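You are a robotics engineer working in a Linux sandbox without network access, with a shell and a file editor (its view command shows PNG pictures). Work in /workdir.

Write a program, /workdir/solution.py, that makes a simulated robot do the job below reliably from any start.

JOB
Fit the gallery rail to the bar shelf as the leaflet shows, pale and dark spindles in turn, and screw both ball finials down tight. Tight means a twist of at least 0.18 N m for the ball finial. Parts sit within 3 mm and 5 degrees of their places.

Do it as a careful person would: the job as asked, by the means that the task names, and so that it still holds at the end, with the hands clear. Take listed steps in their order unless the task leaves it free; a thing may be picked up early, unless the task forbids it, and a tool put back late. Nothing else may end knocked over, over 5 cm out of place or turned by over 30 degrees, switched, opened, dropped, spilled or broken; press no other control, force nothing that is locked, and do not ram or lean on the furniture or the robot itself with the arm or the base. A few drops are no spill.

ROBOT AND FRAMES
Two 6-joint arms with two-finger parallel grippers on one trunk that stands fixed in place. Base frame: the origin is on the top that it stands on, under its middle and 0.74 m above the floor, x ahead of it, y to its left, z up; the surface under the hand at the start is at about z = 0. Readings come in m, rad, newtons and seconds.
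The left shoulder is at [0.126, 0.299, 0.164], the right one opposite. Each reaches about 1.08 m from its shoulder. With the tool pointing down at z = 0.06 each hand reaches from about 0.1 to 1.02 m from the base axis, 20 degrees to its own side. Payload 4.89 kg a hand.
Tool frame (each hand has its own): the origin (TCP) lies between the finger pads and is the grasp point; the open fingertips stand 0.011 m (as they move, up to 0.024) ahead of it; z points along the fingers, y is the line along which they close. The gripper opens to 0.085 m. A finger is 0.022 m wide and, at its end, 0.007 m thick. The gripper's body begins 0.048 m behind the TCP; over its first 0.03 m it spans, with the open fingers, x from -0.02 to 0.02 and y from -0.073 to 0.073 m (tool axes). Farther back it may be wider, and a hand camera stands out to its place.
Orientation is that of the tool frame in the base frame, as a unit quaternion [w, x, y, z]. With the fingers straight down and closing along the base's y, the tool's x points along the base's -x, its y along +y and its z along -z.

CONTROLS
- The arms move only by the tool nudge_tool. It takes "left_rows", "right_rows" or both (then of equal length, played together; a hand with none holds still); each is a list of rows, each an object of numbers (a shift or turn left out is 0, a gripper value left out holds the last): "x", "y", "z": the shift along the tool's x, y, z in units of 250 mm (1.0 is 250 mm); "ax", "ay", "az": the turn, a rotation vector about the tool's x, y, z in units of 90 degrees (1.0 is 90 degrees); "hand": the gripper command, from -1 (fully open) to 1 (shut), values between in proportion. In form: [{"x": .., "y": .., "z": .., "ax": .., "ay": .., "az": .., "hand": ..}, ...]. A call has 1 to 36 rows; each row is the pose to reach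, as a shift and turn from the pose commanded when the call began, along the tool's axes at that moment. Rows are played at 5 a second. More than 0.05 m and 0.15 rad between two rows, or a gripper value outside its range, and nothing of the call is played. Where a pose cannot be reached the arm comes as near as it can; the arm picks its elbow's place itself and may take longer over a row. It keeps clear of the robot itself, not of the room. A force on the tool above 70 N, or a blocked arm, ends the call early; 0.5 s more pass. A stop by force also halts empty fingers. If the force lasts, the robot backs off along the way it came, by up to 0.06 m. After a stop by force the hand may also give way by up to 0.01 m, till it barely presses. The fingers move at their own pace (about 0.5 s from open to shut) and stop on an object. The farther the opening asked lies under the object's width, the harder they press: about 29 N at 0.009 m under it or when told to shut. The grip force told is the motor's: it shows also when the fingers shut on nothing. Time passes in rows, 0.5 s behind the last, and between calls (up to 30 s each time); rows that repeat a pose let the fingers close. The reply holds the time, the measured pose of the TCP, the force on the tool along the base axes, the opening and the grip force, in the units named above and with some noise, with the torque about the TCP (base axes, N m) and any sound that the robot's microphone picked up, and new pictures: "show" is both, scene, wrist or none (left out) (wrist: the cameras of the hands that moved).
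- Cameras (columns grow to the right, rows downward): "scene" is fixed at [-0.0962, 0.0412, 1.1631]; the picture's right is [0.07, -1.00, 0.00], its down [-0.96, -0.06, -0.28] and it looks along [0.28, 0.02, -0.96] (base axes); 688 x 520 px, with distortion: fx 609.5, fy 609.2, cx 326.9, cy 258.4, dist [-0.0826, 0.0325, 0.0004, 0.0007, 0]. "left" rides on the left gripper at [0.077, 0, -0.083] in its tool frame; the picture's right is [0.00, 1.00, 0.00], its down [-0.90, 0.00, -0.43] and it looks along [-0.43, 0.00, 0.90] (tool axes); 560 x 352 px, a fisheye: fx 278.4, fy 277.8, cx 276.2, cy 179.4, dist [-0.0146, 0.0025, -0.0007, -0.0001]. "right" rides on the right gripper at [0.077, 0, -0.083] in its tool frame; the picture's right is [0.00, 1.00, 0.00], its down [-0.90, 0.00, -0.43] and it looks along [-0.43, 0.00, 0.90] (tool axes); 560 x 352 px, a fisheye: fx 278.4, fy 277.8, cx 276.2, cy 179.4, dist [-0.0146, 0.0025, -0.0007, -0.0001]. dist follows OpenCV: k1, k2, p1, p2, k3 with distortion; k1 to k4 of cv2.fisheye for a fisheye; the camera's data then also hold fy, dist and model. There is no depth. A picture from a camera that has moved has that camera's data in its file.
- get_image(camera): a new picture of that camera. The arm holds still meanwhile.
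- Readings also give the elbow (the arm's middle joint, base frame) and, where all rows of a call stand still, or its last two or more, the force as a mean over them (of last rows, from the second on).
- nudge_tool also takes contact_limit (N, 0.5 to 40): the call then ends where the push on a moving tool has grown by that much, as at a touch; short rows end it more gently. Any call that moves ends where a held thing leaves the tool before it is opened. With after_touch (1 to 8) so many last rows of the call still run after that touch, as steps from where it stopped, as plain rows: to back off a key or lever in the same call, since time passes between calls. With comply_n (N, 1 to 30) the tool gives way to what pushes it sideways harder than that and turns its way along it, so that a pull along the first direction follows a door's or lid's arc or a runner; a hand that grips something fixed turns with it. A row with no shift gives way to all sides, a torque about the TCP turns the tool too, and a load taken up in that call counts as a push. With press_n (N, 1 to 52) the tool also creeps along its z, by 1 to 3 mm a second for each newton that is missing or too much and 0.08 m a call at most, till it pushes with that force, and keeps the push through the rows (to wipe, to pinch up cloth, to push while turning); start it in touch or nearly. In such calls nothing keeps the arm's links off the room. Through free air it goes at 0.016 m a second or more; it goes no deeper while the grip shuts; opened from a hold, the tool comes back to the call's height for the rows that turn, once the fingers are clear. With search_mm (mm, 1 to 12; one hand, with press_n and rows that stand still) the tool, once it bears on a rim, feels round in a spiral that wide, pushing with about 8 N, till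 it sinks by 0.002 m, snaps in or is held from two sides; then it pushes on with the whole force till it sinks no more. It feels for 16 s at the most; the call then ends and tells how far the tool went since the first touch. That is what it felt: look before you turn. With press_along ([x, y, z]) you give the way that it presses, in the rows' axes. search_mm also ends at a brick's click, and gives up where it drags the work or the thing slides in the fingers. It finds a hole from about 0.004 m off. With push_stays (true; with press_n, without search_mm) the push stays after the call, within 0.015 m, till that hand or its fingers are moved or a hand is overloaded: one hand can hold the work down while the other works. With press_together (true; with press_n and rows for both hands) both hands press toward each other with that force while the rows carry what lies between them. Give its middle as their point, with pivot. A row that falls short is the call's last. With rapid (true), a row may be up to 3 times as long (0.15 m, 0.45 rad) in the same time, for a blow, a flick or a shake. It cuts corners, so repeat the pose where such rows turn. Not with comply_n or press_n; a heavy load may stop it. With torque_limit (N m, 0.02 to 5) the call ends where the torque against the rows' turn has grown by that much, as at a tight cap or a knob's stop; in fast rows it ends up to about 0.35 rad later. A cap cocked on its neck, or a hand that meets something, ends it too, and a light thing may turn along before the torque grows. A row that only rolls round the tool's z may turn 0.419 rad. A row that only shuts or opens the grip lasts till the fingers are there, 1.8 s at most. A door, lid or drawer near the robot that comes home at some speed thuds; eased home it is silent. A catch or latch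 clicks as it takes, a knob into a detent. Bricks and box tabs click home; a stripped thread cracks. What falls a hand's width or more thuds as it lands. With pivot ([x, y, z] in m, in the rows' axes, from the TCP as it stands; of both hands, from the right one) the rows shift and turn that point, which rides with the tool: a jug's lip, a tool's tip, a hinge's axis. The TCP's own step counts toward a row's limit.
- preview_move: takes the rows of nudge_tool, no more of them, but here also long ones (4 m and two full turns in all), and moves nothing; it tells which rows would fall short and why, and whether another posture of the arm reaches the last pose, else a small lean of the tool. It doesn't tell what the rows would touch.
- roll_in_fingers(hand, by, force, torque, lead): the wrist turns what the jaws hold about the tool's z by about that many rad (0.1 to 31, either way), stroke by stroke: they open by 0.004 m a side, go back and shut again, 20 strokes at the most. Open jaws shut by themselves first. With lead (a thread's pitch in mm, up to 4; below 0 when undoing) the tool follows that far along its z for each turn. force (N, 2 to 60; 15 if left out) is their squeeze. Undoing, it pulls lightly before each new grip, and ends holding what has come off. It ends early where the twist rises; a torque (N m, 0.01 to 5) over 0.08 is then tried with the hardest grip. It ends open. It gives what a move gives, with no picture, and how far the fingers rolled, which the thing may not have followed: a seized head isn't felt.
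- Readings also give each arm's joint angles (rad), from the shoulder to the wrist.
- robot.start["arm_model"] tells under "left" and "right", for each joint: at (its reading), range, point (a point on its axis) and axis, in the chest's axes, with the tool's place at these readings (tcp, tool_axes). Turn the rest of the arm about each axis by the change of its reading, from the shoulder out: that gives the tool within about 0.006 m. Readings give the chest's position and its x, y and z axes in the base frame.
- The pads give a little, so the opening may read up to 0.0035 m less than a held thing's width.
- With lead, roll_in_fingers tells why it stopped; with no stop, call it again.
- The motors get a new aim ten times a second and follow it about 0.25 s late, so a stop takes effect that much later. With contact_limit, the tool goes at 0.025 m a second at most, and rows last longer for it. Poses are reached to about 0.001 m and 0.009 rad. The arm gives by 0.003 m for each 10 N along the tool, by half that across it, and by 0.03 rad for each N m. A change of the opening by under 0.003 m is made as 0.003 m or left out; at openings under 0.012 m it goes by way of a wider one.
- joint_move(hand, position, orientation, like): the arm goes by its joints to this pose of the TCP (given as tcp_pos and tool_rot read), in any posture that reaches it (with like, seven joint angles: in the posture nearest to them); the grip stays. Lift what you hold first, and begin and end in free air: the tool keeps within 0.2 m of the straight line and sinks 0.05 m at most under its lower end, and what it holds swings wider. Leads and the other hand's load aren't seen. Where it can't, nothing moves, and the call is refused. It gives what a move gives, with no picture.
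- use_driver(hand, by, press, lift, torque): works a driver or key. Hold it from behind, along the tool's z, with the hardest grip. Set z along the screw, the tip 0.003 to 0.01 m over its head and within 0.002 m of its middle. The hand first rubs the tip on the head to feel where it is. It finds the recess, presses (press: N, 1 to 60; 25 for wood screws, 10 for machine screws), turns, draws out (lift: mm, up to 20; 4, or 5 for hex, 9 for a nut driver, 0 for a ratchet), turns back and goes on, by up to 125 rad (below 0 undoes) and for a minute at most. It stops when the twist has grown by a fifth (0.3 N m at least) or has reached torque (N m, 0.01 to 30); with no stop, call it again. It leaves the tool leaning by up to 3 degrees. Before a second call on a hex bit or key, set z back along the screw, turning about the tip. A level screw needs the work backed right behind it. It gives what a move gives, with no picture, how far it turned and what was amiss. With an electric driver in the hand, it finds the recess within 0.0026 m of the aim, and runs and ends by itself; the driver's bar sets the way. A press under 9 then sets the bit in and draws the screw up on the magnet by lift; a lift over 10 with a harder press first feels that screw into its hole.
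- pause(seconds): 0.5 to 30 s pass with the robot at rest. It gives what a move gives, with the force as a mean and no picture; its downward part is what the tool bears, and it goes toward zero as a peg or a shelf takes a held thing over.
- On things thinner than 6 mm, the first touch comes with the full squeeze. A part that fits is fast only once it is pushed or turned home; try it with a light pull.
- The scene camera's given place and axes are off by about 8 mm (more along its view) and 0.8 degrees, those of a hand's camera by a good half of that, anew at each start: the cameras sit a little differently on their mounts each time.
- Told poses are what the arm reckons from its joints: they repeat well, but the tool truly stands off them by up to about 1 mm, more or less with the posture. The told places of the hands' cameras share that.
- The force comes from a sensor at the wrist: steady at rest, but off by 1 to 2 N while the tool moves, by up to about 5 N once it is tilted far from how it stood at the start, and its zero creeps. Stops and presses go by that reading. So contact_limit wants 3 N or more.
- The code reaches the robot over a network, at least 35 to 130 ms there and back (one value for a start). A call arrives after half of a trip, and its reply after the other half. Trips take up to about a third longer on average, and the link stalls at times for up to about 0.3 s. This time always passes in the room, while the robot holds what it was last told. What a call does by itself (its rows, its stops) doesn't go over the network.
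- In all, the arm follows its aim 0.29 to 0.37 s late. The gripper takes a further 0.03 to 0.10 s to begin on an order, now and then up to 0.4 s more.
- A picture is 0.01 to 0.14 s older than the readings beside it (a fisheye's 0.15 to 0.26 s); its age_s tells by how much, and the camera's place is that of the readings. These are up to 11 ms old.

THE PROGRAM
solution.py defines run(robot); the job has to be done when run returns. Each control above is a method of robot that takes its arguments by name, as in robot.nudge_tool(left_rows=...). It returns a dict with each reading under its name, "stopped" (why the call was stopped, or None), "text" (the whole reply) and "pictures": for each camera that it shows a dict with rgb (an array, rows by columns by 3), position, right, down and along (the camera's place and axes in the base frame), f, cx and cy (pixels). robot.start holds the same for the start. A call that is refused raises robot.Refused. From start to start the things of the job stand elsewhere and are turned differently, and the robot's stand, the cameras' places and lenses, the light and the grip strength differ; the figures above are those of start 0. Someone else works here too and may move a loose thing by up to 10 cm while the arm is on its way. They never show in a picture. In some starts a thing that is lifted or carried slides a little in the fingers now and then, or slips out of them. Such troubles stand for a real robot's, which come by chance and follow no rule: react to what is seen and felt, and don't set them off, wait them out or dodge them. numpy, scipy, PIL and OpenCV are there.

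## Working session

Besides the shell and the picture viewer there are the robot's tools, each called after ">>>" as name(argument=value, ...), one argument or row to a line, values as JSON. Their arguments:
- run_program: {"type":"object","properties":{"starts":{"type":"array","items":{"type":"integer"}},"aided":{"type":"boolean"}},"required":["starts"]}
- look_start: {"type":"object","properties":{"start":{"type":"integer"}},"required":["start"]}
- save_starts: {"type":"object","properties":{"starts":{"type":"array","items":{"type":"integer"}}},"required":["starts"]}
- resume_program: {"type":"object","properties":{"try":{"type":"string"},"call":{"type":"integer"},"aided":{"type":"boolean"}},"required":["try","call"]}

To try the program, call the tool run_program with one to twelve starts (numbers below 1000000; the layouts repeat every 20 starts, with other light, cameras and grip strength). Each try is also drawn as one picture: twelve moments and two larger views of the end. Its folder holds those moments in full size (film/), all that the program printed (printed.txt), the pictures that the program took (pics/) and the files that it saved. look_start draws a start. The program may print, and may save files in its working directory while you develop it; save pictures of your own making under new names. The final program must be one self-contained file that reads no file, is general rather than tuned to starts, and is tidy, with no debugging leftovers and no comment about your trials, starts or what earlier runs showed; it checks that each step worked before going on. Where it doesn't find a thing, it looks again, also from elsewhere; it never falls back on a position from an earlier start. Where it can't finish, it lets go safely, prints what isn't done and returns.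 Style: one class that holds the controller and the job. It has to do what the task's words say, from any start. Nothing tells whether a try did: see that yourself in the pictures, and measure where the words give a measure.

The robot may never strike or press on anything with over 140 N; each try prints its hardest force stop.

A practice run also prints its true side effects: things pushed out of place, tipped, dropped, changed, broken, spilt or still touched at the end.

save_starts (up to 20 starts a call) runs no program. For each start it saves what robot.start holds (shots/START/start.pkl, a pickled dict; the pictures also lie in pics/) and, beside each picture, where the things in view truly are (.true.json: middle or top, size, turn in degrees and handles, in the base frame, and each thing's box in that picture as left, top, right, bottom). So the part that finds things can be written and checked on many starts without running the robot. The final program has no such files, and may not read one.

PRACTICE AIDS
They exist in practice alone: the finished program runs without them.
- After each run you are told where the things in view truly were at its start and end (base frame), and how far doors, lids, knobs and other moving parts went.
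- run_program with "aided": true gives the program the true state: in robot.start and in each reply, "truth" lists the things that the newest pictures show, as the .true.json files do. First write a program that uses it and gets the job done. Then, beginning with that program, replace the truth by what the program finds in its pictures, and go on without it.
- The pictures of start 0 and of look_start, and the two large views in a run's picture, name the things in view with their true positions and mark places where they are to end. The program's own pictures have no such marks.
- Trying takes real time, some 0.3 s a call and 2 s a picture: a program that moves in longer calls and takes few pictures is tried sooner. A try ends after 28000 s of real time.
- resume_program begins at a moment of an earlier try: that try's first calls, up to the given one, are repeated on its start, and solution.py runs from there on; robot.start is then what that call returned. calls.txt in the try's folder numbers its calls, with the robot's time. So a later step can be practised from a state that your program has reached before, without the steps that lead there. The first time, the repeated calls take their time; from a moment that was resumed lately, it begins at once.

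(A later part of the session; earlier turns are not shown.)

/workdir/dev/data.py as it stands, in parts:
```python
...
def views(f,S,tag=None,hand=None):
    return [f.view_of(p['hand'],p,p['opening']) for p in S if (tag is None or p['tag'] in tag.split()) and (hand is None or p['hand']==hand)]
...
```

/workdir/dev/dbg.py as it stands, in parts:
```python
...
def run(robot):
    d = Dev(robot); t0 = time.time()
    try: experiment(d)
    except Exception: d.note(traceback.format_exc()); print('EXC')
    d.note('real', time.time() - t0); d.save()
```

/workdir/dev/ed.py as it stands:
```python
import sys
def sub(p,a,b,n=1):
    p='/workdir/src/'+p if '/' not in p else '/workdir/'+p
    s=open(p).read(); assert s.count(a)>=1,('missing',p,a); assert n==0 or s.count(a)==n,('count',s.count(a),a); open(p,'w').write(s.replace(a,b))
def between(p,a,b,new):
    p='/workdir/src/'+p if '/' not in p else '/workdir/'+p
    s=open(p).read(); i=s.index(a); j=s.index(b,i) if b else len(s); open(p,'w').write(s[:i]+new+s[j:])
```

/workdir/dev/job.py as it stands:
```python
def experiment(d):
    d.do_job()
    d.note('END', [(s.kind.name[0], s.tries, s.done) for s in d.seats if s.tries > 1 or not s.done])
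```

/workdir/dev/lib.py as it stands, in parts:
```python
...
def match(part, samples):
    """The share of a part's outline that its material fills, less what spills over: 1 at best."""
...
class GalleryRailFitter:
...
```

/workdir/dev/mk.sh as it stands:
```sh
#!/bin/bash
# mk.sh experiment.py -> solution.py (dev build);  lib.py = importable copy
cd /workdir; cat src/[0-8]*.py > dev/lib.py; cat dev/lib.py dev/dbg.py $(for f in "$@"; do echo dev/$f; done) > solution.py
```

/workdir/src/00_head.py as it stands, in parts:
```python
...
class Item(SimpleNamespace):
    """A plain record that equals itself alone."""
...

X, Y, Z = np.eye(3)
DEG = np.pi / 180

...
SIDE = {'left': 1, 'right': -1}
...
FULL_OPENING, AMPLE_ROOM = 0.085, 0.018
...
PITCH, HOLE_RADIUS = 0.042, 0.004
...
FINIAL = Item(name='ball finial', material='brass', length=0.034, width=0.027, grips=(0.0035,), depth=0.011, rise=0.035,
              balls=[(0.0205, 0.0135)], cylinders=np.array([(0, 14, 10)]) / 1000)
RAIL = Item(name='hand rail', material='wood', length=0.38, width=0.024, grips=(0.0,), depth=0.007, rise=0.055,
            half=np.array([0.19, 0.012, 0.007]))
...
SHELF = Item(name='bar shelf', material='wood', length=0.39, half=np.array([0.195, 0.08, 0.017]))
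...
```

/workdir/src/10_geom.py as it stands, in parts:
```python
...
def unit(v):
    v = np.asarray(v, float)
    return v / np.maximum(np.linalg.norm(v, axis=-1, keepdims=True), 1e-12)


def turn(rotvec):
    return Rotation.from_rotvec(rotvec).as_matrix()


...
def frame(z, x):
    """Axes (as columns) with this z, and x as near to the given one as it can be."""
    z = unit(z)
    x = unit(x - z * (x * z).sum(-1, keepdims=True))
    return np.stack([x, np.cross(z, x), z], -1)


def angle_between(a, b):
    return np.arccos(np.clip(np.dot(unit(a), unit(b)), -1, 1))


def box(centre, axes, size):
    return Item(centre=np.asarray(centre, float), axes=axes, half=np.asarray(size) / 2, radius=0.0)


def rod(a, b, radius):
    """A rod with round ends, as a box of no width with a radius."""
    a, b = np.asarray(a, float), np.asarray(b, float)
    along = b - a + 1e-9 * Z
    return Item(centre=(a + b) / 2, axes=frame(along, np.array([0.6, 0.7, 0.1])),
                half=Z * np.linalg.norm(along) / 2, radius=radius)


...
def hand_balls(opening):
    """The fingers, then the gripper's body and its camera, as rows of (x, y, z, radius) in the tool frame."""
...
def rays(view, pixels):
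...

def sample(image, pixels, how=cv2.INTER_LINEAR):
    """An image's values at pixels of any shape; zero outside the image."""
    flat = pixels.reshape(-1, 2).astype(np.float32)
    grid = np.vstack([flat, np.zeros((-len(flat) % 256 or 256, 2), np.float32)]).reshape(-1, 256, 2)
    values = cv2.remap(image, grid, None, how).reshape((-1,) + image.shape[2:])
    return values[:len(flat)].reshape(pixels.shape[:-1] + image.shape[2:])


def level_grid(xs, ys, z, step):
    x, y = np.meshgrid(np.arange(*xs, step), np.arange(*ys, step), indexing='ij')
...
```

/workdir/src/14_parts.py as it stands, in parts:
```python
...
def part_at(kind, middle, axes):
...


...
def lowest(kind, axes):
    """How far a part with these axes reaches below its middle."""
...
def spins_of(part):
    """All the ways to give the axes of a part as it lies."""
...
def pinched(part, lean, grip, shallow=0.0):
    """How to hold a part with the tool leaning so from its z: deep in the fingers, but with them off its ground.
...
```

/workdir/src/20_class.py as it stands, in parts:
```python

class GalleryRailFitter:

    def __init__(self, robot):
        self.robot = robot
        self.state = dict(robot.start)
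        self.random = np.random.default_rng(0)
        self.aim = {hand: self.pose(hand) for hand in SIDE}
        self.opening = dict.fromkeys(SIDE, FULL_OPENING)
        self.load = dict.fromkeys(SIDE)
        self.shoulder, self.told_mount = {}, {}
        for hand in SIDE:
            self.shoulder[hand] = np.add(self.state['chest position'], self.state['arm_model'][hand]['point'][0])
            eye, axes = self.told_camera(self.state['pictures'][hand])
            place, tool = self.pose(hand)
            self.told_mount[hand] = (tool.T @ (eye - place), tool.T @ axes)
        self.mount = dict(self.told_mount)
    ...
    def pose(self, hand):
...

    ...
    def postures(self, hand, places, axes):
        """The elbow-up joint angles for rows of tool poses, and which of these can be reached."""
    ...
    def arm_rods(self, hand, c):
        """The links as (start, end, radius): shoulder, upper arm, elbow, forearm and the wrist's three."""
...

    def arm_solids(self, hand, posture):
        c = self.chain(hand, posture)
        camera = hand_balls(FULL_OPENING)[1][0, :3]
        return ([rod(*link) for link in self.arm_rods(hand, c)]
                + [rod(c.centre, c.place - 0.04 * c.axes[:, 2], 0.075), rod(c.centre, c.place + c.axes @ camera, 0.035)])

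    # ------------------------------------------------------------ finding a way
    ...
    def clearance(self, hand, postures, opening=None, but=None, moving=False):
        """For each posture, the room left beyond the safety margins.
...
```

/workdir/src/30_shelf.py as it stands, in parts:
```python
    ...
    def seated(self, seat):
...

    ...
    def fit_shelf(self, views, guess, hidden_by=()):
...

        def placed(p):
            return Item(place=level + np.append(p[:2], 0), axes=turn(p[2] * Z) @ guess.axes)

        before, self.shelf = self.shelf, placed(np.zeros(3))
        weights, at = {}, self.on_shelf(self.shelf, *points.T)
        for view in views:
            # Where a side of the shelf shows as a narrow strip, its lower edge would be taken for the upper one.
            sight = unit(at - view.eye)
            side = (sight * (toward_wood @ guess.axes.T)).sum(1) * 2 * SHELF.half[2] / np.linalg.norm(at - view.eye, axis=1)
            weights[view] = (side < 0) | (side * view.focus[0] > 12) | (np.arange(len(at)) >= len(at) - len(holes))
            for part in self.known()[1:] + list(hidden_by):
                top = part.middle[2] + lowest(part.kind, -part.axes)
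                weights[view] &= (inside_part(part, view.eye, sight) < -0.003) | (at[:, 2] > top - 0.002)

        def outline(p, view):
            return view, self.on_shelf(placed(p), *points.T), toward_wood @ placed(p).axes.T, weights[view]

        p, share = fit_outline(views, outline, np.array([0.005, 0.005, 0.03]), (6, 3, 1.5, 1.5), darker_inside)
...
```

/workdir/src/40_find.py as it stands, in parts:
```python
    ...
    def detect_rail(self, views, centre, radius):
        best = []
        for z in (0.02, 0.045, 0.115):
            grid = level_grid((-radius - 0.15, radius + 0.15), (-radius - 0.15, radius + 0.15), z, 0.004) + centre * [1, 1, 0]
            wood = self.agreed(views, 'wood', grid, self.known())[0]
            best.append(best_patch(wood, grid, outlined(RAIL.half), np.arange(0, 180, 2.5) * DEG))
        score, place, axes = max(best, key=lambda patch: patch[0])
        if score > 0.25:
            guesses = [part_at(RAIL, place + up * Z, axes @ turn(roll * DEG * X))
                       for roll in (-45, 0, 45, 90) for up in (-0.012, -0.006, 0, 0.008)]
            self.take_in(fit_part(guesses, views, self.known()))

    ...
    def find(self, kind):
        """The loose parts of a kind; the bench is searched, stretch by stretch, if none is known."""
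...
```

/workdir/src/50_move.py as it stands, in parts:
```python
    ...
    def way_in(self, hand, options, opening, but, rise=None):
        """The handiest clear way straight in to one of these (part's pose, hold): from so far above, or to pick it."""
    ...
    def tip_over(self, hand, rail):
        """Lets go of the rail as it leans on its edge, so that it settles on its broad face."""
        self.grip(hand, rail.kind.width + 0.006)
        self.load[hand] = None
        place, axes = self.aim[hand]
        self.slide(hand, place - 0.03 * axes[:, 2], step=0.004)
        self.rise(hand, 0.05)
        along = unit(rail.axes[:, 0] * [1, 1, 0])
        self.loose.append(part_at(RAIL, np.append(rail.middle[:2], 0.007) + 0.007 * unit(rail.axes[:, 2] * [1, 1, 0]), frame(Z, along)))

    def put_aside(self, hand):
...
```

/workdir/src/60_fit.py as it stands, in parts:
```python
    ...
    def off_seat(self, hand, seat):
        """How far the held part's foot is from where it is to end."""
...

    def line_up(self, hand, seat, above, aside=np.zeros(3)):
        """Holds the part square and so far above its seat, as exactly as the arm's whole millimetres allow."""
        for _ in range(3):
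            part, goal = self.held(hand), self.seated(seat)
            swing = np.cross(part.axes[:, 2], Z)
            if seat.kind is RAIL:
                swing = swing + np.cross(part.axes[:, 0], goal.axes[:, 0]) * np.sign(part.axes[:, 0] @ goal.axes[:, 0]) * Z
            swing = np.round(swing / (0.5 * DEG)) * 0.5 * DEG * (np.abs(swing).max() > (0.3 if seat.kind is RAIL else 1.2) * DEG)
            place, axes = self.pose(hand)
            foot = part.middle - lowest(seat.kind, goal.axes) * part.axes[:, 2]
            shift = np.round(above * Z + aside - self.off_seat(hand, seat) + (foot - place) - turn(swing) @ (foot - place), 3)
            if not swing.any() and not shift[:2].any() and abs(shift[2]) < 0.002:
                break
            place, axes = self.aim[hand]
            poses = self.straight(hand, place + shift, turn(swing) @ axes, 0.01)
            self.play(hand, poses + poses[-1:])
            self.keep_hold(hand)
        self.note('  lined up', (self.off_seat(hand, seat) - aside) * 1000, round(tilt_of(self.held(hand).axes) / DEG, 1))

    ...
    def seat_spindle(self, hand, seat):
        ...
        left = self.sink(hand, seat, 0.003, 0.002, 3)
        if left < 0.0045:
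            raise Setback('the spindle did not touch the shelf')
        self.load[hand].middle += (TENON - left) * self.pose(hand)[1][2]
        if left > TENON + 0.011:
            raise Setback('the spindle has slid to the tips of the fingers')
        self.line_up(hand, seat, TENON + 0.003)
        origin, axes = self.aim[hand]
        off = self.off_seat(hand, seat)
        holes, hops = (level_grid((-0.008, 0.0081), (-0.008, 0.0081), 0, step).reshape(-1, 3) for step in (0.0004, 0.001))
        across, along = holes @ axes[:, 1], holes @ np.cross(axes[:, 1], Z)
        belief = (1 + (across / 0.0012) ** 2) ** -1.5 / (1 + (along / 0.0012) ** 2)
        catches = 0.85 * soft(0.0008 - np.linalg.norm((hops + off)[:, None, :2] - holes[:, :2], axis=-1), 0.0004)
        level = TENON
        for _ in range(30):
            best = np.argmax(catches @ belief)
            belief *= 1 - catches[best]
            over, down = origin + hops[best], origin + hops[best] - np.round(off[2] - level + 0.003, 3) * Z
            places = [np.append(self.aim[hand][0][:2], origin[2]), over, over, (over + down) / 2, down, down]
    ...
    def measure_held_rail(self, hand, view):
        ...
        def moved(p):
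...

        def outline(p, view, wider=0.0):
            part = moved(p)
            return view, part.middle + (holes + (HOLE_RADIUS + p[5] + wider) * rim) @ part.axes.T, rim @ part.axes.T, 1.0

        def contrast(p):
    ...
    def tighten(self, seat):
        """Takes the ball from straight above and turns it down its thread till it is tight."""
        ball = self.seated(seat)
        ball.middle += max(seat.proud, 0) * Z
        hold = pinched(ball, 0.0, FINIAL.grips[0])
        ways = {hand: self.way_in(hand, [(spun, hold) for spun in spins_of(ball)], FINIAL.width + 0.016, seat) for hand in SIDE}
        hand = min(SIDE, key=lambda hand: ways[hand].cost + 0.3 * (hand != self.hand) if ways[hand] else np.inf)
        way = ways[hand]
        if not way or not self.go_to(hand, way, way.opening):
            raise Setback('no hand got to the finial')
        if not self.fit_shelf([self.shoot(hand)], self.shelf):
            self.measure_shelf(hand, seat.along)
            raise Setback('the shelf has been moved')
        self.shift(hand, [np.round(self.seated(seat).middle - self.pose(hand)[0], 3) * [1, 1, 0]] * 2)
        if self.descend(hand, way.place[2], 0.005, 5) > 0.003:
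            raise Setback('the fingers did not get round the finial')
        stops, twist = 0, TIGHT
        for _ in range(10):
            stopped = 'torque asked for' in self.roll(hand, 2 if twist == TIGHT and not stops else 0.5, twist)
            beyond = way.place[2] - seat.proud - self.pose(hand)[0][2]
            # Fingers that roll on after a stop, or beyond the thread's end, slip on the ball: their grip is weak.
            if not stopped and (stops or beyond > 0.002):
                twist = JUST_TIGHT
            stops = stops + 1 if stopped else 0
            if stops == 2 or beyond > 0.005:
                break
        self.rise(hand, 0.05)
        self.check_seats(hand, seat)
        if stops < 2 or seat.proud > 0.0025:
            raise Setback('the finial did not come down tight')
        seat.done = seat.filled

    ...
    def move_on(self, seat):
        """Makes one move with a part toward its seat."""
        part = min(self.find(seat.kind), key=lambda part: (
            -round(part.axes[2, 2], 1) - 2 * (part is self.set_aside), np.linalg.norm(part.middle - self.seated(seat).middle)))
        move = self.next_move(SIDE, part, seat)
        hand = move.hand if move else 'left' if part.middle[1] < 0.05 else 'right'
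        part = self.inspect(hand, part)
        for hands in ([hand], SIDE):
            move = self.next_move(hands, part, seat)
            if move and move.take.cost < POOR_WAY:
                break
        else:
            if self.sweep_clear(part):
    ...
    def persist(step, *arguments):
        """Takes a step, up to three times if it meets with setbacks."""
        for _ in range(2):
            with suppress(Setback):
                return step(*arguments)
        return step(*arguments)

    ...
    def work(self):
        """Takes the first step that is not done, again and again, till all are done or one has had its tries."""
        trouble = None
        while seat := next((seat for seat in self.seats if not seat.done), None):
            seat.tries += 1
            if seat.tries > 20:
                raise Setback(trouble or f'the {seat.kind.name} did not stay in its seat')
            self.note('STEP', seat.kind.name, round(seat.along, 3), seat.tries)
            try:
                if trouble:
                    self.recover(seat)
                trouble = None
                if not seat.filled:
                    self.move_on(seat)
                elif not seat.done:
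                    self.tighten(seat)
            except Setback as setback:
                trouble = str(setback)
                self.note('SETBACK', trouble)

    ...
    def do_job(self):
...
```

```bash
cd /workdir/dev; python - <<'EOF'
from ed import *
sub('60_fit.py', "beyond > 0.002):", "beyond > 0.0035):")
sub('60_fit.py', "beyond > 0.005:", "beyond > 0.0065:")
EOF
cd ..; dev/mk.sh job.py; cat > dev/final.py <<'EOF'
# builds the tidy program: src without the dev notes, plus run()
import re, glob, ast, sys
text = ''.join(open(f).read() for f in sorted(glob.glob('/workdir/src/[0-8]*.py')))
lines = [l for l in text.split('\n') if not re.match(r'\s*self\.note\(', l)]
text = '\n'.join(lines).rstrip('\n') + '\n\n\ndef run(robot):\n    GalleryRailFitter(robot).do_job()\n'
assert 'self.note' not in text and 'self.describe' not in text and 'self.said' not in text
tree = ast.parse(text)
defs = [n.name for n in ast.walk(tree) if isinstance(n, ast.FunctionDef)]
consts = [t.id for n in tree.body if isinstance(n, ast.Assign) for tt in n.targets for t in ast.walk(tt) if isinstance(t, ast.Name)]
imports = [a.asname or a.name for n in tree.body if isinstance(n, (ast.Import, ast.ImportFrom)) for a in n.names]
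print('unused:', [d for d in defs + consts + imports if len(re.findall(r'\b%s\b' % d, text)) < 2])
for n in ast.walk(tree):
    if isinstance(n, ast.FunctionDef):
        names = [x for x in ast.walk(n) if isinstance(x, ast.Name)]
        loads = {x.id for x in names if isinstance(x.ctx, ast.Load)}
        dead = {x.id for x in names if isinstance(x.ctx, ast.Store)} | {a.arg for a in n.args.args}
        dead -= loads | {'_', 'self'}
        if dead: print('dead in', n.name, dead)
print('long:', [(i + 1, len(l)) for i, l in enumerate(text.split('\n')) if len(l) > 120])
open(sys.argv[1] if len(sys.argv) > 1 else '/workdir/dev/final_build.py', 'w').write(text)
print(len(text.split('\n')), 'lines')
EOF
python dev/final.py; grep -n "\brays(\|on_level(\|angle_between(" src/*.py; awk 'length>120 && !/self.note/ {print FILENAME": "FNR": "$0}' src/*.py
```

```text
unused: ['angle_between', 'on_level', 'run', '__init__']
long: [(65, 121), (598, 122), (708, 121), (1037, 121), (1111, 124), (1151, 121), (1180, 121), (1201, 126), (1324, 130), (1326, 139), (1519, 136), (1614, 123), (1615, 129), (1618, 126), (1654, 122), (1713, 121), (1751, 128), (1789, 127)]
1906 lines
src/10_geom.py:28:def angle_between(a, b):
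src/10_geom.py:85:def rays(view, pixels):
src/10_geom.py:94:def on_level(view, pixels, z):
src/10_geom.py:95:    ray = rays(view, pixels)
src/00_head.py: 65: RAIL_ON_EDGE = Item(name='hand rail', material='wood', length=0.38, width=0.014, grips=(0.007,), depth=0.005, rise=0.055,
src/14_parts.py: 303:     """Poses in which a part can be left at a spot: 1 ready to be fitted, 2 lying, 3 leaning so far that it sinks down."""
src/20_class.py: 95:                 + [rod(c.centre, c.place - 0.04 * c.axes[:, 2], 0.075), rod(c.centre, c.place + c.axes @ camera, 0.035)])
src/30_shelf.py: 29:         """Fits the camera's mount and the shelf's pose together to the holes in these views; tells how well they fit."""
src/30_shelf.py: 104:             side = (sight * (toward_wood @ guess.axes.T)).sum(1) * 2 * SHELF.half[2] / np.linalg.norm(at - view.eye, axis=1)
src/30_shelf.py: 145:         """Looks whether this seat holds its part, and whether the spindles that could be knocked out are still there."""
src/40_find.py: 20:         """Adds up to so many turned parts of a kind, within a square round a point, to the loose parts; tells if any."""
src/40_find.py: 41:             grid = level_grid((-radius - 0.15, radius + 0.15), (-radius - 0.15, radius + 0.15), z, 0.004) + centre * [1, 1, 0]
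src/50_move.py: 16:         lines, reached = self.postures(hand, places[:, None] + backs[:, None] * np.array([[1], [0.5], [0.2], [0]]), axes[:, None])
src/50_move.py: 18:         rooms[reached.all(1)] = self.clearance(hand, np.vstack([lines[:0, 0], *lines[reached.all(1)]]), opening, but).reshape(-1, 4).min(1)
src/50_move.py: 214:         self.loose.append(part_at(RAIL, np.append(rail.middle[:2], 0.007) + 0.007 * unit(rail.axes[:, 2] * [1, 1, 0]), frame(Z, along)))
src/60_fit.py: 33:                 swing = swing + np.cross(part.axes[:, 0], goal.axes[:, 0]) * np.sign(part.axes[:, 0] @ goal.axes[:, 0]) * Z
src/60_fit.py: 34:             swing = np.round(swing / (0.5 * DEG)) * 0.5 * DEG * (np.abs(swing).max() > (0.3 if seat.kind is RAIL else 1.2) * DEG)
src/60_fit.py: 37:             shift = np.round(above * Z + aside - self.off_seat(hand, seat) + (foot - place) - turn(swing) @ (foot - place), 3)
src/60_fit.py: 76:         holes, hops = (level_grid((-0.008, 0.0081), (-0.008, 0.0081), 0, step).reshape(-1, 3) for step in (0.0004, 0.001))
src/60_fit.py: 137:             return view, part.middle + (holes + (HOLE_RADIUS + p[5] + wider) * rim) @ part.axes.T, rim @ part.axes.T, 1.0
src/60_fit.py: 176:         ways = {hand: self.way_in(hand, [(spun, hold) for spun in spins_of(ball)], FINIAL.width + 0.016, seat) for hand in SIDE}
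src/60_fit.py: 215:             -round(part.axes[2, 2], 1) - 2 * (part is self.set_aside), np.linalg.norm(part.middle - self.seated(seat).middle)))
```

```bash
cd /workdir/dev; python - <<'EOF'
from ed import *
between('10_geom.py', "def angle_between(", "def box(", "")
between('10_geom.py', "def rays(", "def sample(", "")
sub('00_head.py', """RAIL_ON_EDGE = Item(name='hand rail', material='wood', length=0.38, width=0.014, grips=(0.007,), depth=0.005, rise=0.055,
                    half=np.array([0.19, 0.007, 0.012]))""", """RAIL_ON_EDGE = Item(name='hand rail', material='wood', length=0.38, width=0.014, grips=(0.007,), depth=0.005,
                    rise=0.055, half=np.array([0.19, 0.007, 0.012]))""")
sub('14_parts.py', "Poses in which a part can be left at a spot: 1 ready to be fitted, 2 lying, 3 leaning so far that it sinks down.", "Poses in which to leave a part at a spot: 1 ready to be fitted, 2 lying, 3 leaning so that it sinks down.")
sub('20_class.py', """        camera = hand_balls(FULL_OPENING)[1][0, :3]
        return ([rod(*link) for link in self.arm_rods(hand, c)]
                + [rod(c.centre, c.place - 0.04 * c.axes[:, 2], 0.075), rod(c.centre, c.place + c.axes @ camera, 0.035)])
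""", """        camera = c.place + c.axes @ hand_balls(FULL_OPENING)[1][0, :3]
        return ([rod(*link) for link in self.arm_rods(hand, c)]
                + [rod(c.centre, c.place - 0.04 * c.axes[:, 2], 0.075), rod(c.centre, camera, 0.035)])
""")
sub('30_shelf.py', "Fits the camera's mount and the shelf's pose together to the holes in these views; tells how well they fit.", "Fits the camera's mount and the shelf's pose together to the holes in these views. Tells how well.")
sub('30_shelf.py', """            sight = unit(at - view.eye)
            side = (sight * (toward_wood @ guess.axes.T)).sum(1) * 2 * SHELF.half[2] / np.linalg.norm(at - view.eye, axis=1)
""", """            sight, distance = unit(at - view.eye), np.linalg.norm(at - view.eye, axis=1)
            side = (sight * (toward_wood @ guess.axes.T)).sum(1) * 2 * SHELF.half[2] / distance
""")
sub('30_shelf.py', "Looks whether this seat holds its part, and whether the spindles that could be knocked out are still there.", "Looks whether this seat holds its part, and whether the spindles that stand free are still there.")
sub('40_find.py', "Adds up to so many turned parts of a kind, within a square round a point, to the loose parts; tells if any.", "Adds up to so many turned parts of a kind, seen round a point, to the loose ones. Tells whether it did.")
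sub('40_find.py', """        best = []
        for z in (0.02, 0.045, 0.115):
            grid = level_grid((-radius - 0.15, radius + 0.15), (-radius - 0.15, radius + 0.15), z, 0.004) + centre * [1, 1, 0]
""", """        best, span = [], (-radius - 0.15, radius + 0.15)
        for z in (0.02, 0.045, 0.115):
            grid = level_grid(span, span, z, 0.004) + centre * [1, 1, 0]
""")
sub('50_move.py', """        lines, reached = self.postures(hand, places[:, None] + backs[:, None] * np.array([[1], [0.5], [0.2], [0]]), axes[:, None])
        rooms = np.full(len(ways), -1.0)
        rooms[reached.all(1)] = self.clearance(hand, np.vstack([lines[:0, 0], *lines[reached.all(1)]]), opening, but).reshape(-1, 4).min(1)
""", """        stops = places[:, None] + backs[:, None] * np.array([[1], [0.5], [0.2], [0]])
        lines, reached = self.postures(hand, stops, axes[:, None])
        rooms, reached = np.full(len(ways), -1.0), reached.all(1)
        rooms[reached] = self.clearance(hand, lines[reached].reshape(-1, 6), opening, but).reshape(-1, 4).min(1)
""")
sub('50_move.py', """        along = unit(rail.axes[:, 0] * [1, 1, 0])
        self.loose.append(part_at(RAIL, np.append(rail.middle[:2], 0.007) + 0.007 * unit(rail.axes[:, 2] * [1, 1, 0]), frame(Z, along)))
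""", """        middle = np.append(rail.middle[:2], RAIL.half[2]) + RAIL.half[2] * unit(rail.axes[:, 2] * [1, 1, 0])
        self.loose.append(part_at(RAIL, middle, frame(Z, rail.axes[:, 0])))
""")
between('60_fit.py', "            swing = np.cross(part.axes[:, 2], Z)", "            if not swing.any() and", """            swing, slack = np.cross(part.axes[:, 2], Z), 1.2 * DEG
            if seat.kind is RAIL:
                along = goal.axes[:, 0] * np.sign(part.axes[:, 0] @ goal.axes[:, 0])
                swing, slack = swing + np.cross(part.axes[:, 0], along) * Z, 0.3 * DEG
            swing = np.round(swing / (0.5 * DEG)) * 0.5 * DEG * (np.abs(swing).max() > slack)
            to_foot = part.middle - lowest(seat.kind, goal.axes) * part.axes[:, 2] - self.pose(hand)[0]
            shift = np.round(above * Z + aside - self.off_seat(hand, seat) + to_foot - turn(swing) @ to_foot, 3)
""")
sub('60_fit.py', """        off = self.off_seat(hand, seat)
        holes, hops = (level_grid((-0.008, 0.0081), (-0.008, 0.0081), 0, step).reshape(-1, 3) for step in (0.0004, 0.001))
""", """        off, span = self.off_seat(hand, seat), (-0.008, 0.0081)
        holes, hops = (level_grid(span, span, 0, step).reshape(-1, 3) for step in (0.0004, 0.001))
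""")
sub('60_fit.py', """            part = moved(p)
            return view, part.middle + (holes + (HOLE_RADIUS + p[5] + wider) * rim) @ part.axes.T, rim @ part.axes.T, 1.0
""", """            part, radius = moved(p), HOLE_RADIUS + p[5] + wider
            return view, part.middle + (holes + radius * rim) @ part.axes.T, rim @ part.axes.T, 1.0
""")
sub('60_fit.py', """        hold = pinched(ball, 0.0, FINIAL.grips[0])
        ways = {hand: self.way_in(hand, [(spun, hold) for spun in spins_of(ball)], FINIAL.width + 0.016, seat) for hand in SIDE}
""", """        options = list(product(spins_of(ball), [pinched(ball, 0.0, FINIAL.grips[0])]))
        ways = {hand: self.way_in(hand, options, FINIAL.width + 0.016, seat) for hand in SIDE}
""")
sub('60_fit.py', """        part = min(self.find(seat.kind), key=lambda part: (
            -round(part.axes[2, 2], 1) - 2 * (part is self.set_aside), np.linalg.norm(part.middle - self.seated(seat).middle)))
""", """        def rank(part):
            distance = np.linalg.norm(part.middle - self.seated(seat).middle)
            return part is not self.set_aside, -round(part.axes[2, 2], 1), distance

        part = min(self.find(seat.kind), key=rank)
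""")
sub('20_class.py', """class GalleryRailFitter:

""", '''class GalleryRailFitter:
    """The controller and the job.

    One arm works at a time while the other is parked. Each part is found, measured from close by, brought to its seat
    by touch, and then checked in a picture; after a setback the program looks again and goes on from how things stand.
    """

''')
EOF
python final.py; cd ..; dev/mk.sh job.py; cd dev; timeout 300 python tp.py 0 6 2>&1 | tail; grep -n "rays\|on_level" data.py rep.py t1[0-3]*.py | head -3
```

```text
unused: ['run', '__init__']
long: []
1897 lines
0 n12 S r-12/0.2 S r-12/0.4 S r-25/0.6 S r-25/0.9 S r-12/0.2 S r-12/0.3 S r-25/0.4 P l0/0.1 P l0/0.1 R r0/0.1 F l-90/2.4 l55/0.9 l0/0.1 F l0/0.1 6s max 3.3
6 n12 S r-12/0.2 S r-12/0.2 S r0/0.2 S r-12/0.4 S r-12/0.2 S r0/0.1 S r-12/0.2 P l0/0.1 P l-55/0.8 r0/0.1 R r0/0.1 F l-45/1.5 l0/0.1 F l-90/1.4 l-45/0.8 r-12/0.2 8s max 2.8
```

```bash
cd /workdir/dev; python - <<'EOF'
from ed import *
sub('60_fit.py', """            except Setback as setback:
                trouble = str(setback)
""", """            except TROUBLES as setback:
                trouble = str(setback)
""")
sub('60_fit.py', """        except Setback as setback:
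            left = """, """        except TROUBLES as setback:
            left = """)
sub('60_fit.py', """        except Setback as setback:
            print(f'The hand""", """        except TROUBLES as setback:
            print(f'The hand""")
sub('60_fit.py', "with suppress(Setback):", "with suppress(*TROUBLES):")
sub('00_head.py', """X, Y, Z = np.eye(3)
""", """# A fit to pictures that show too little ends in a ValueError.
TROUBLES = (Setback, ValueError)

X, Y, Z = np.eye(3)
""")
EOF
python final.py; cd ..; dev/mk.sh job.py; cd dev; timeout 100 python mock.py; tail -3 log.txt | cut -c1-200
```

```text
unused: ['run', '__init__']
long: []
1900 lines
Stopped: the shelf was not found. Not done: pale spindle, pale spindle, pale spindle, pale spindle, dark spindle, dark spindle, dark spindle, end post, end post, hand rail, ball finial, ball finial.
[30 58 #12] END [('p', 0, False), ('p', 0, False), ('p', 0, False), ('p', 0, False), ('d', 0, False), ('d', 0, False), ('d', 0, False), ('e', 0, False), ('e', 0, False), ('h', 0, False), ('b', 0, Fals
[30 58 #12] real 0.5839
```

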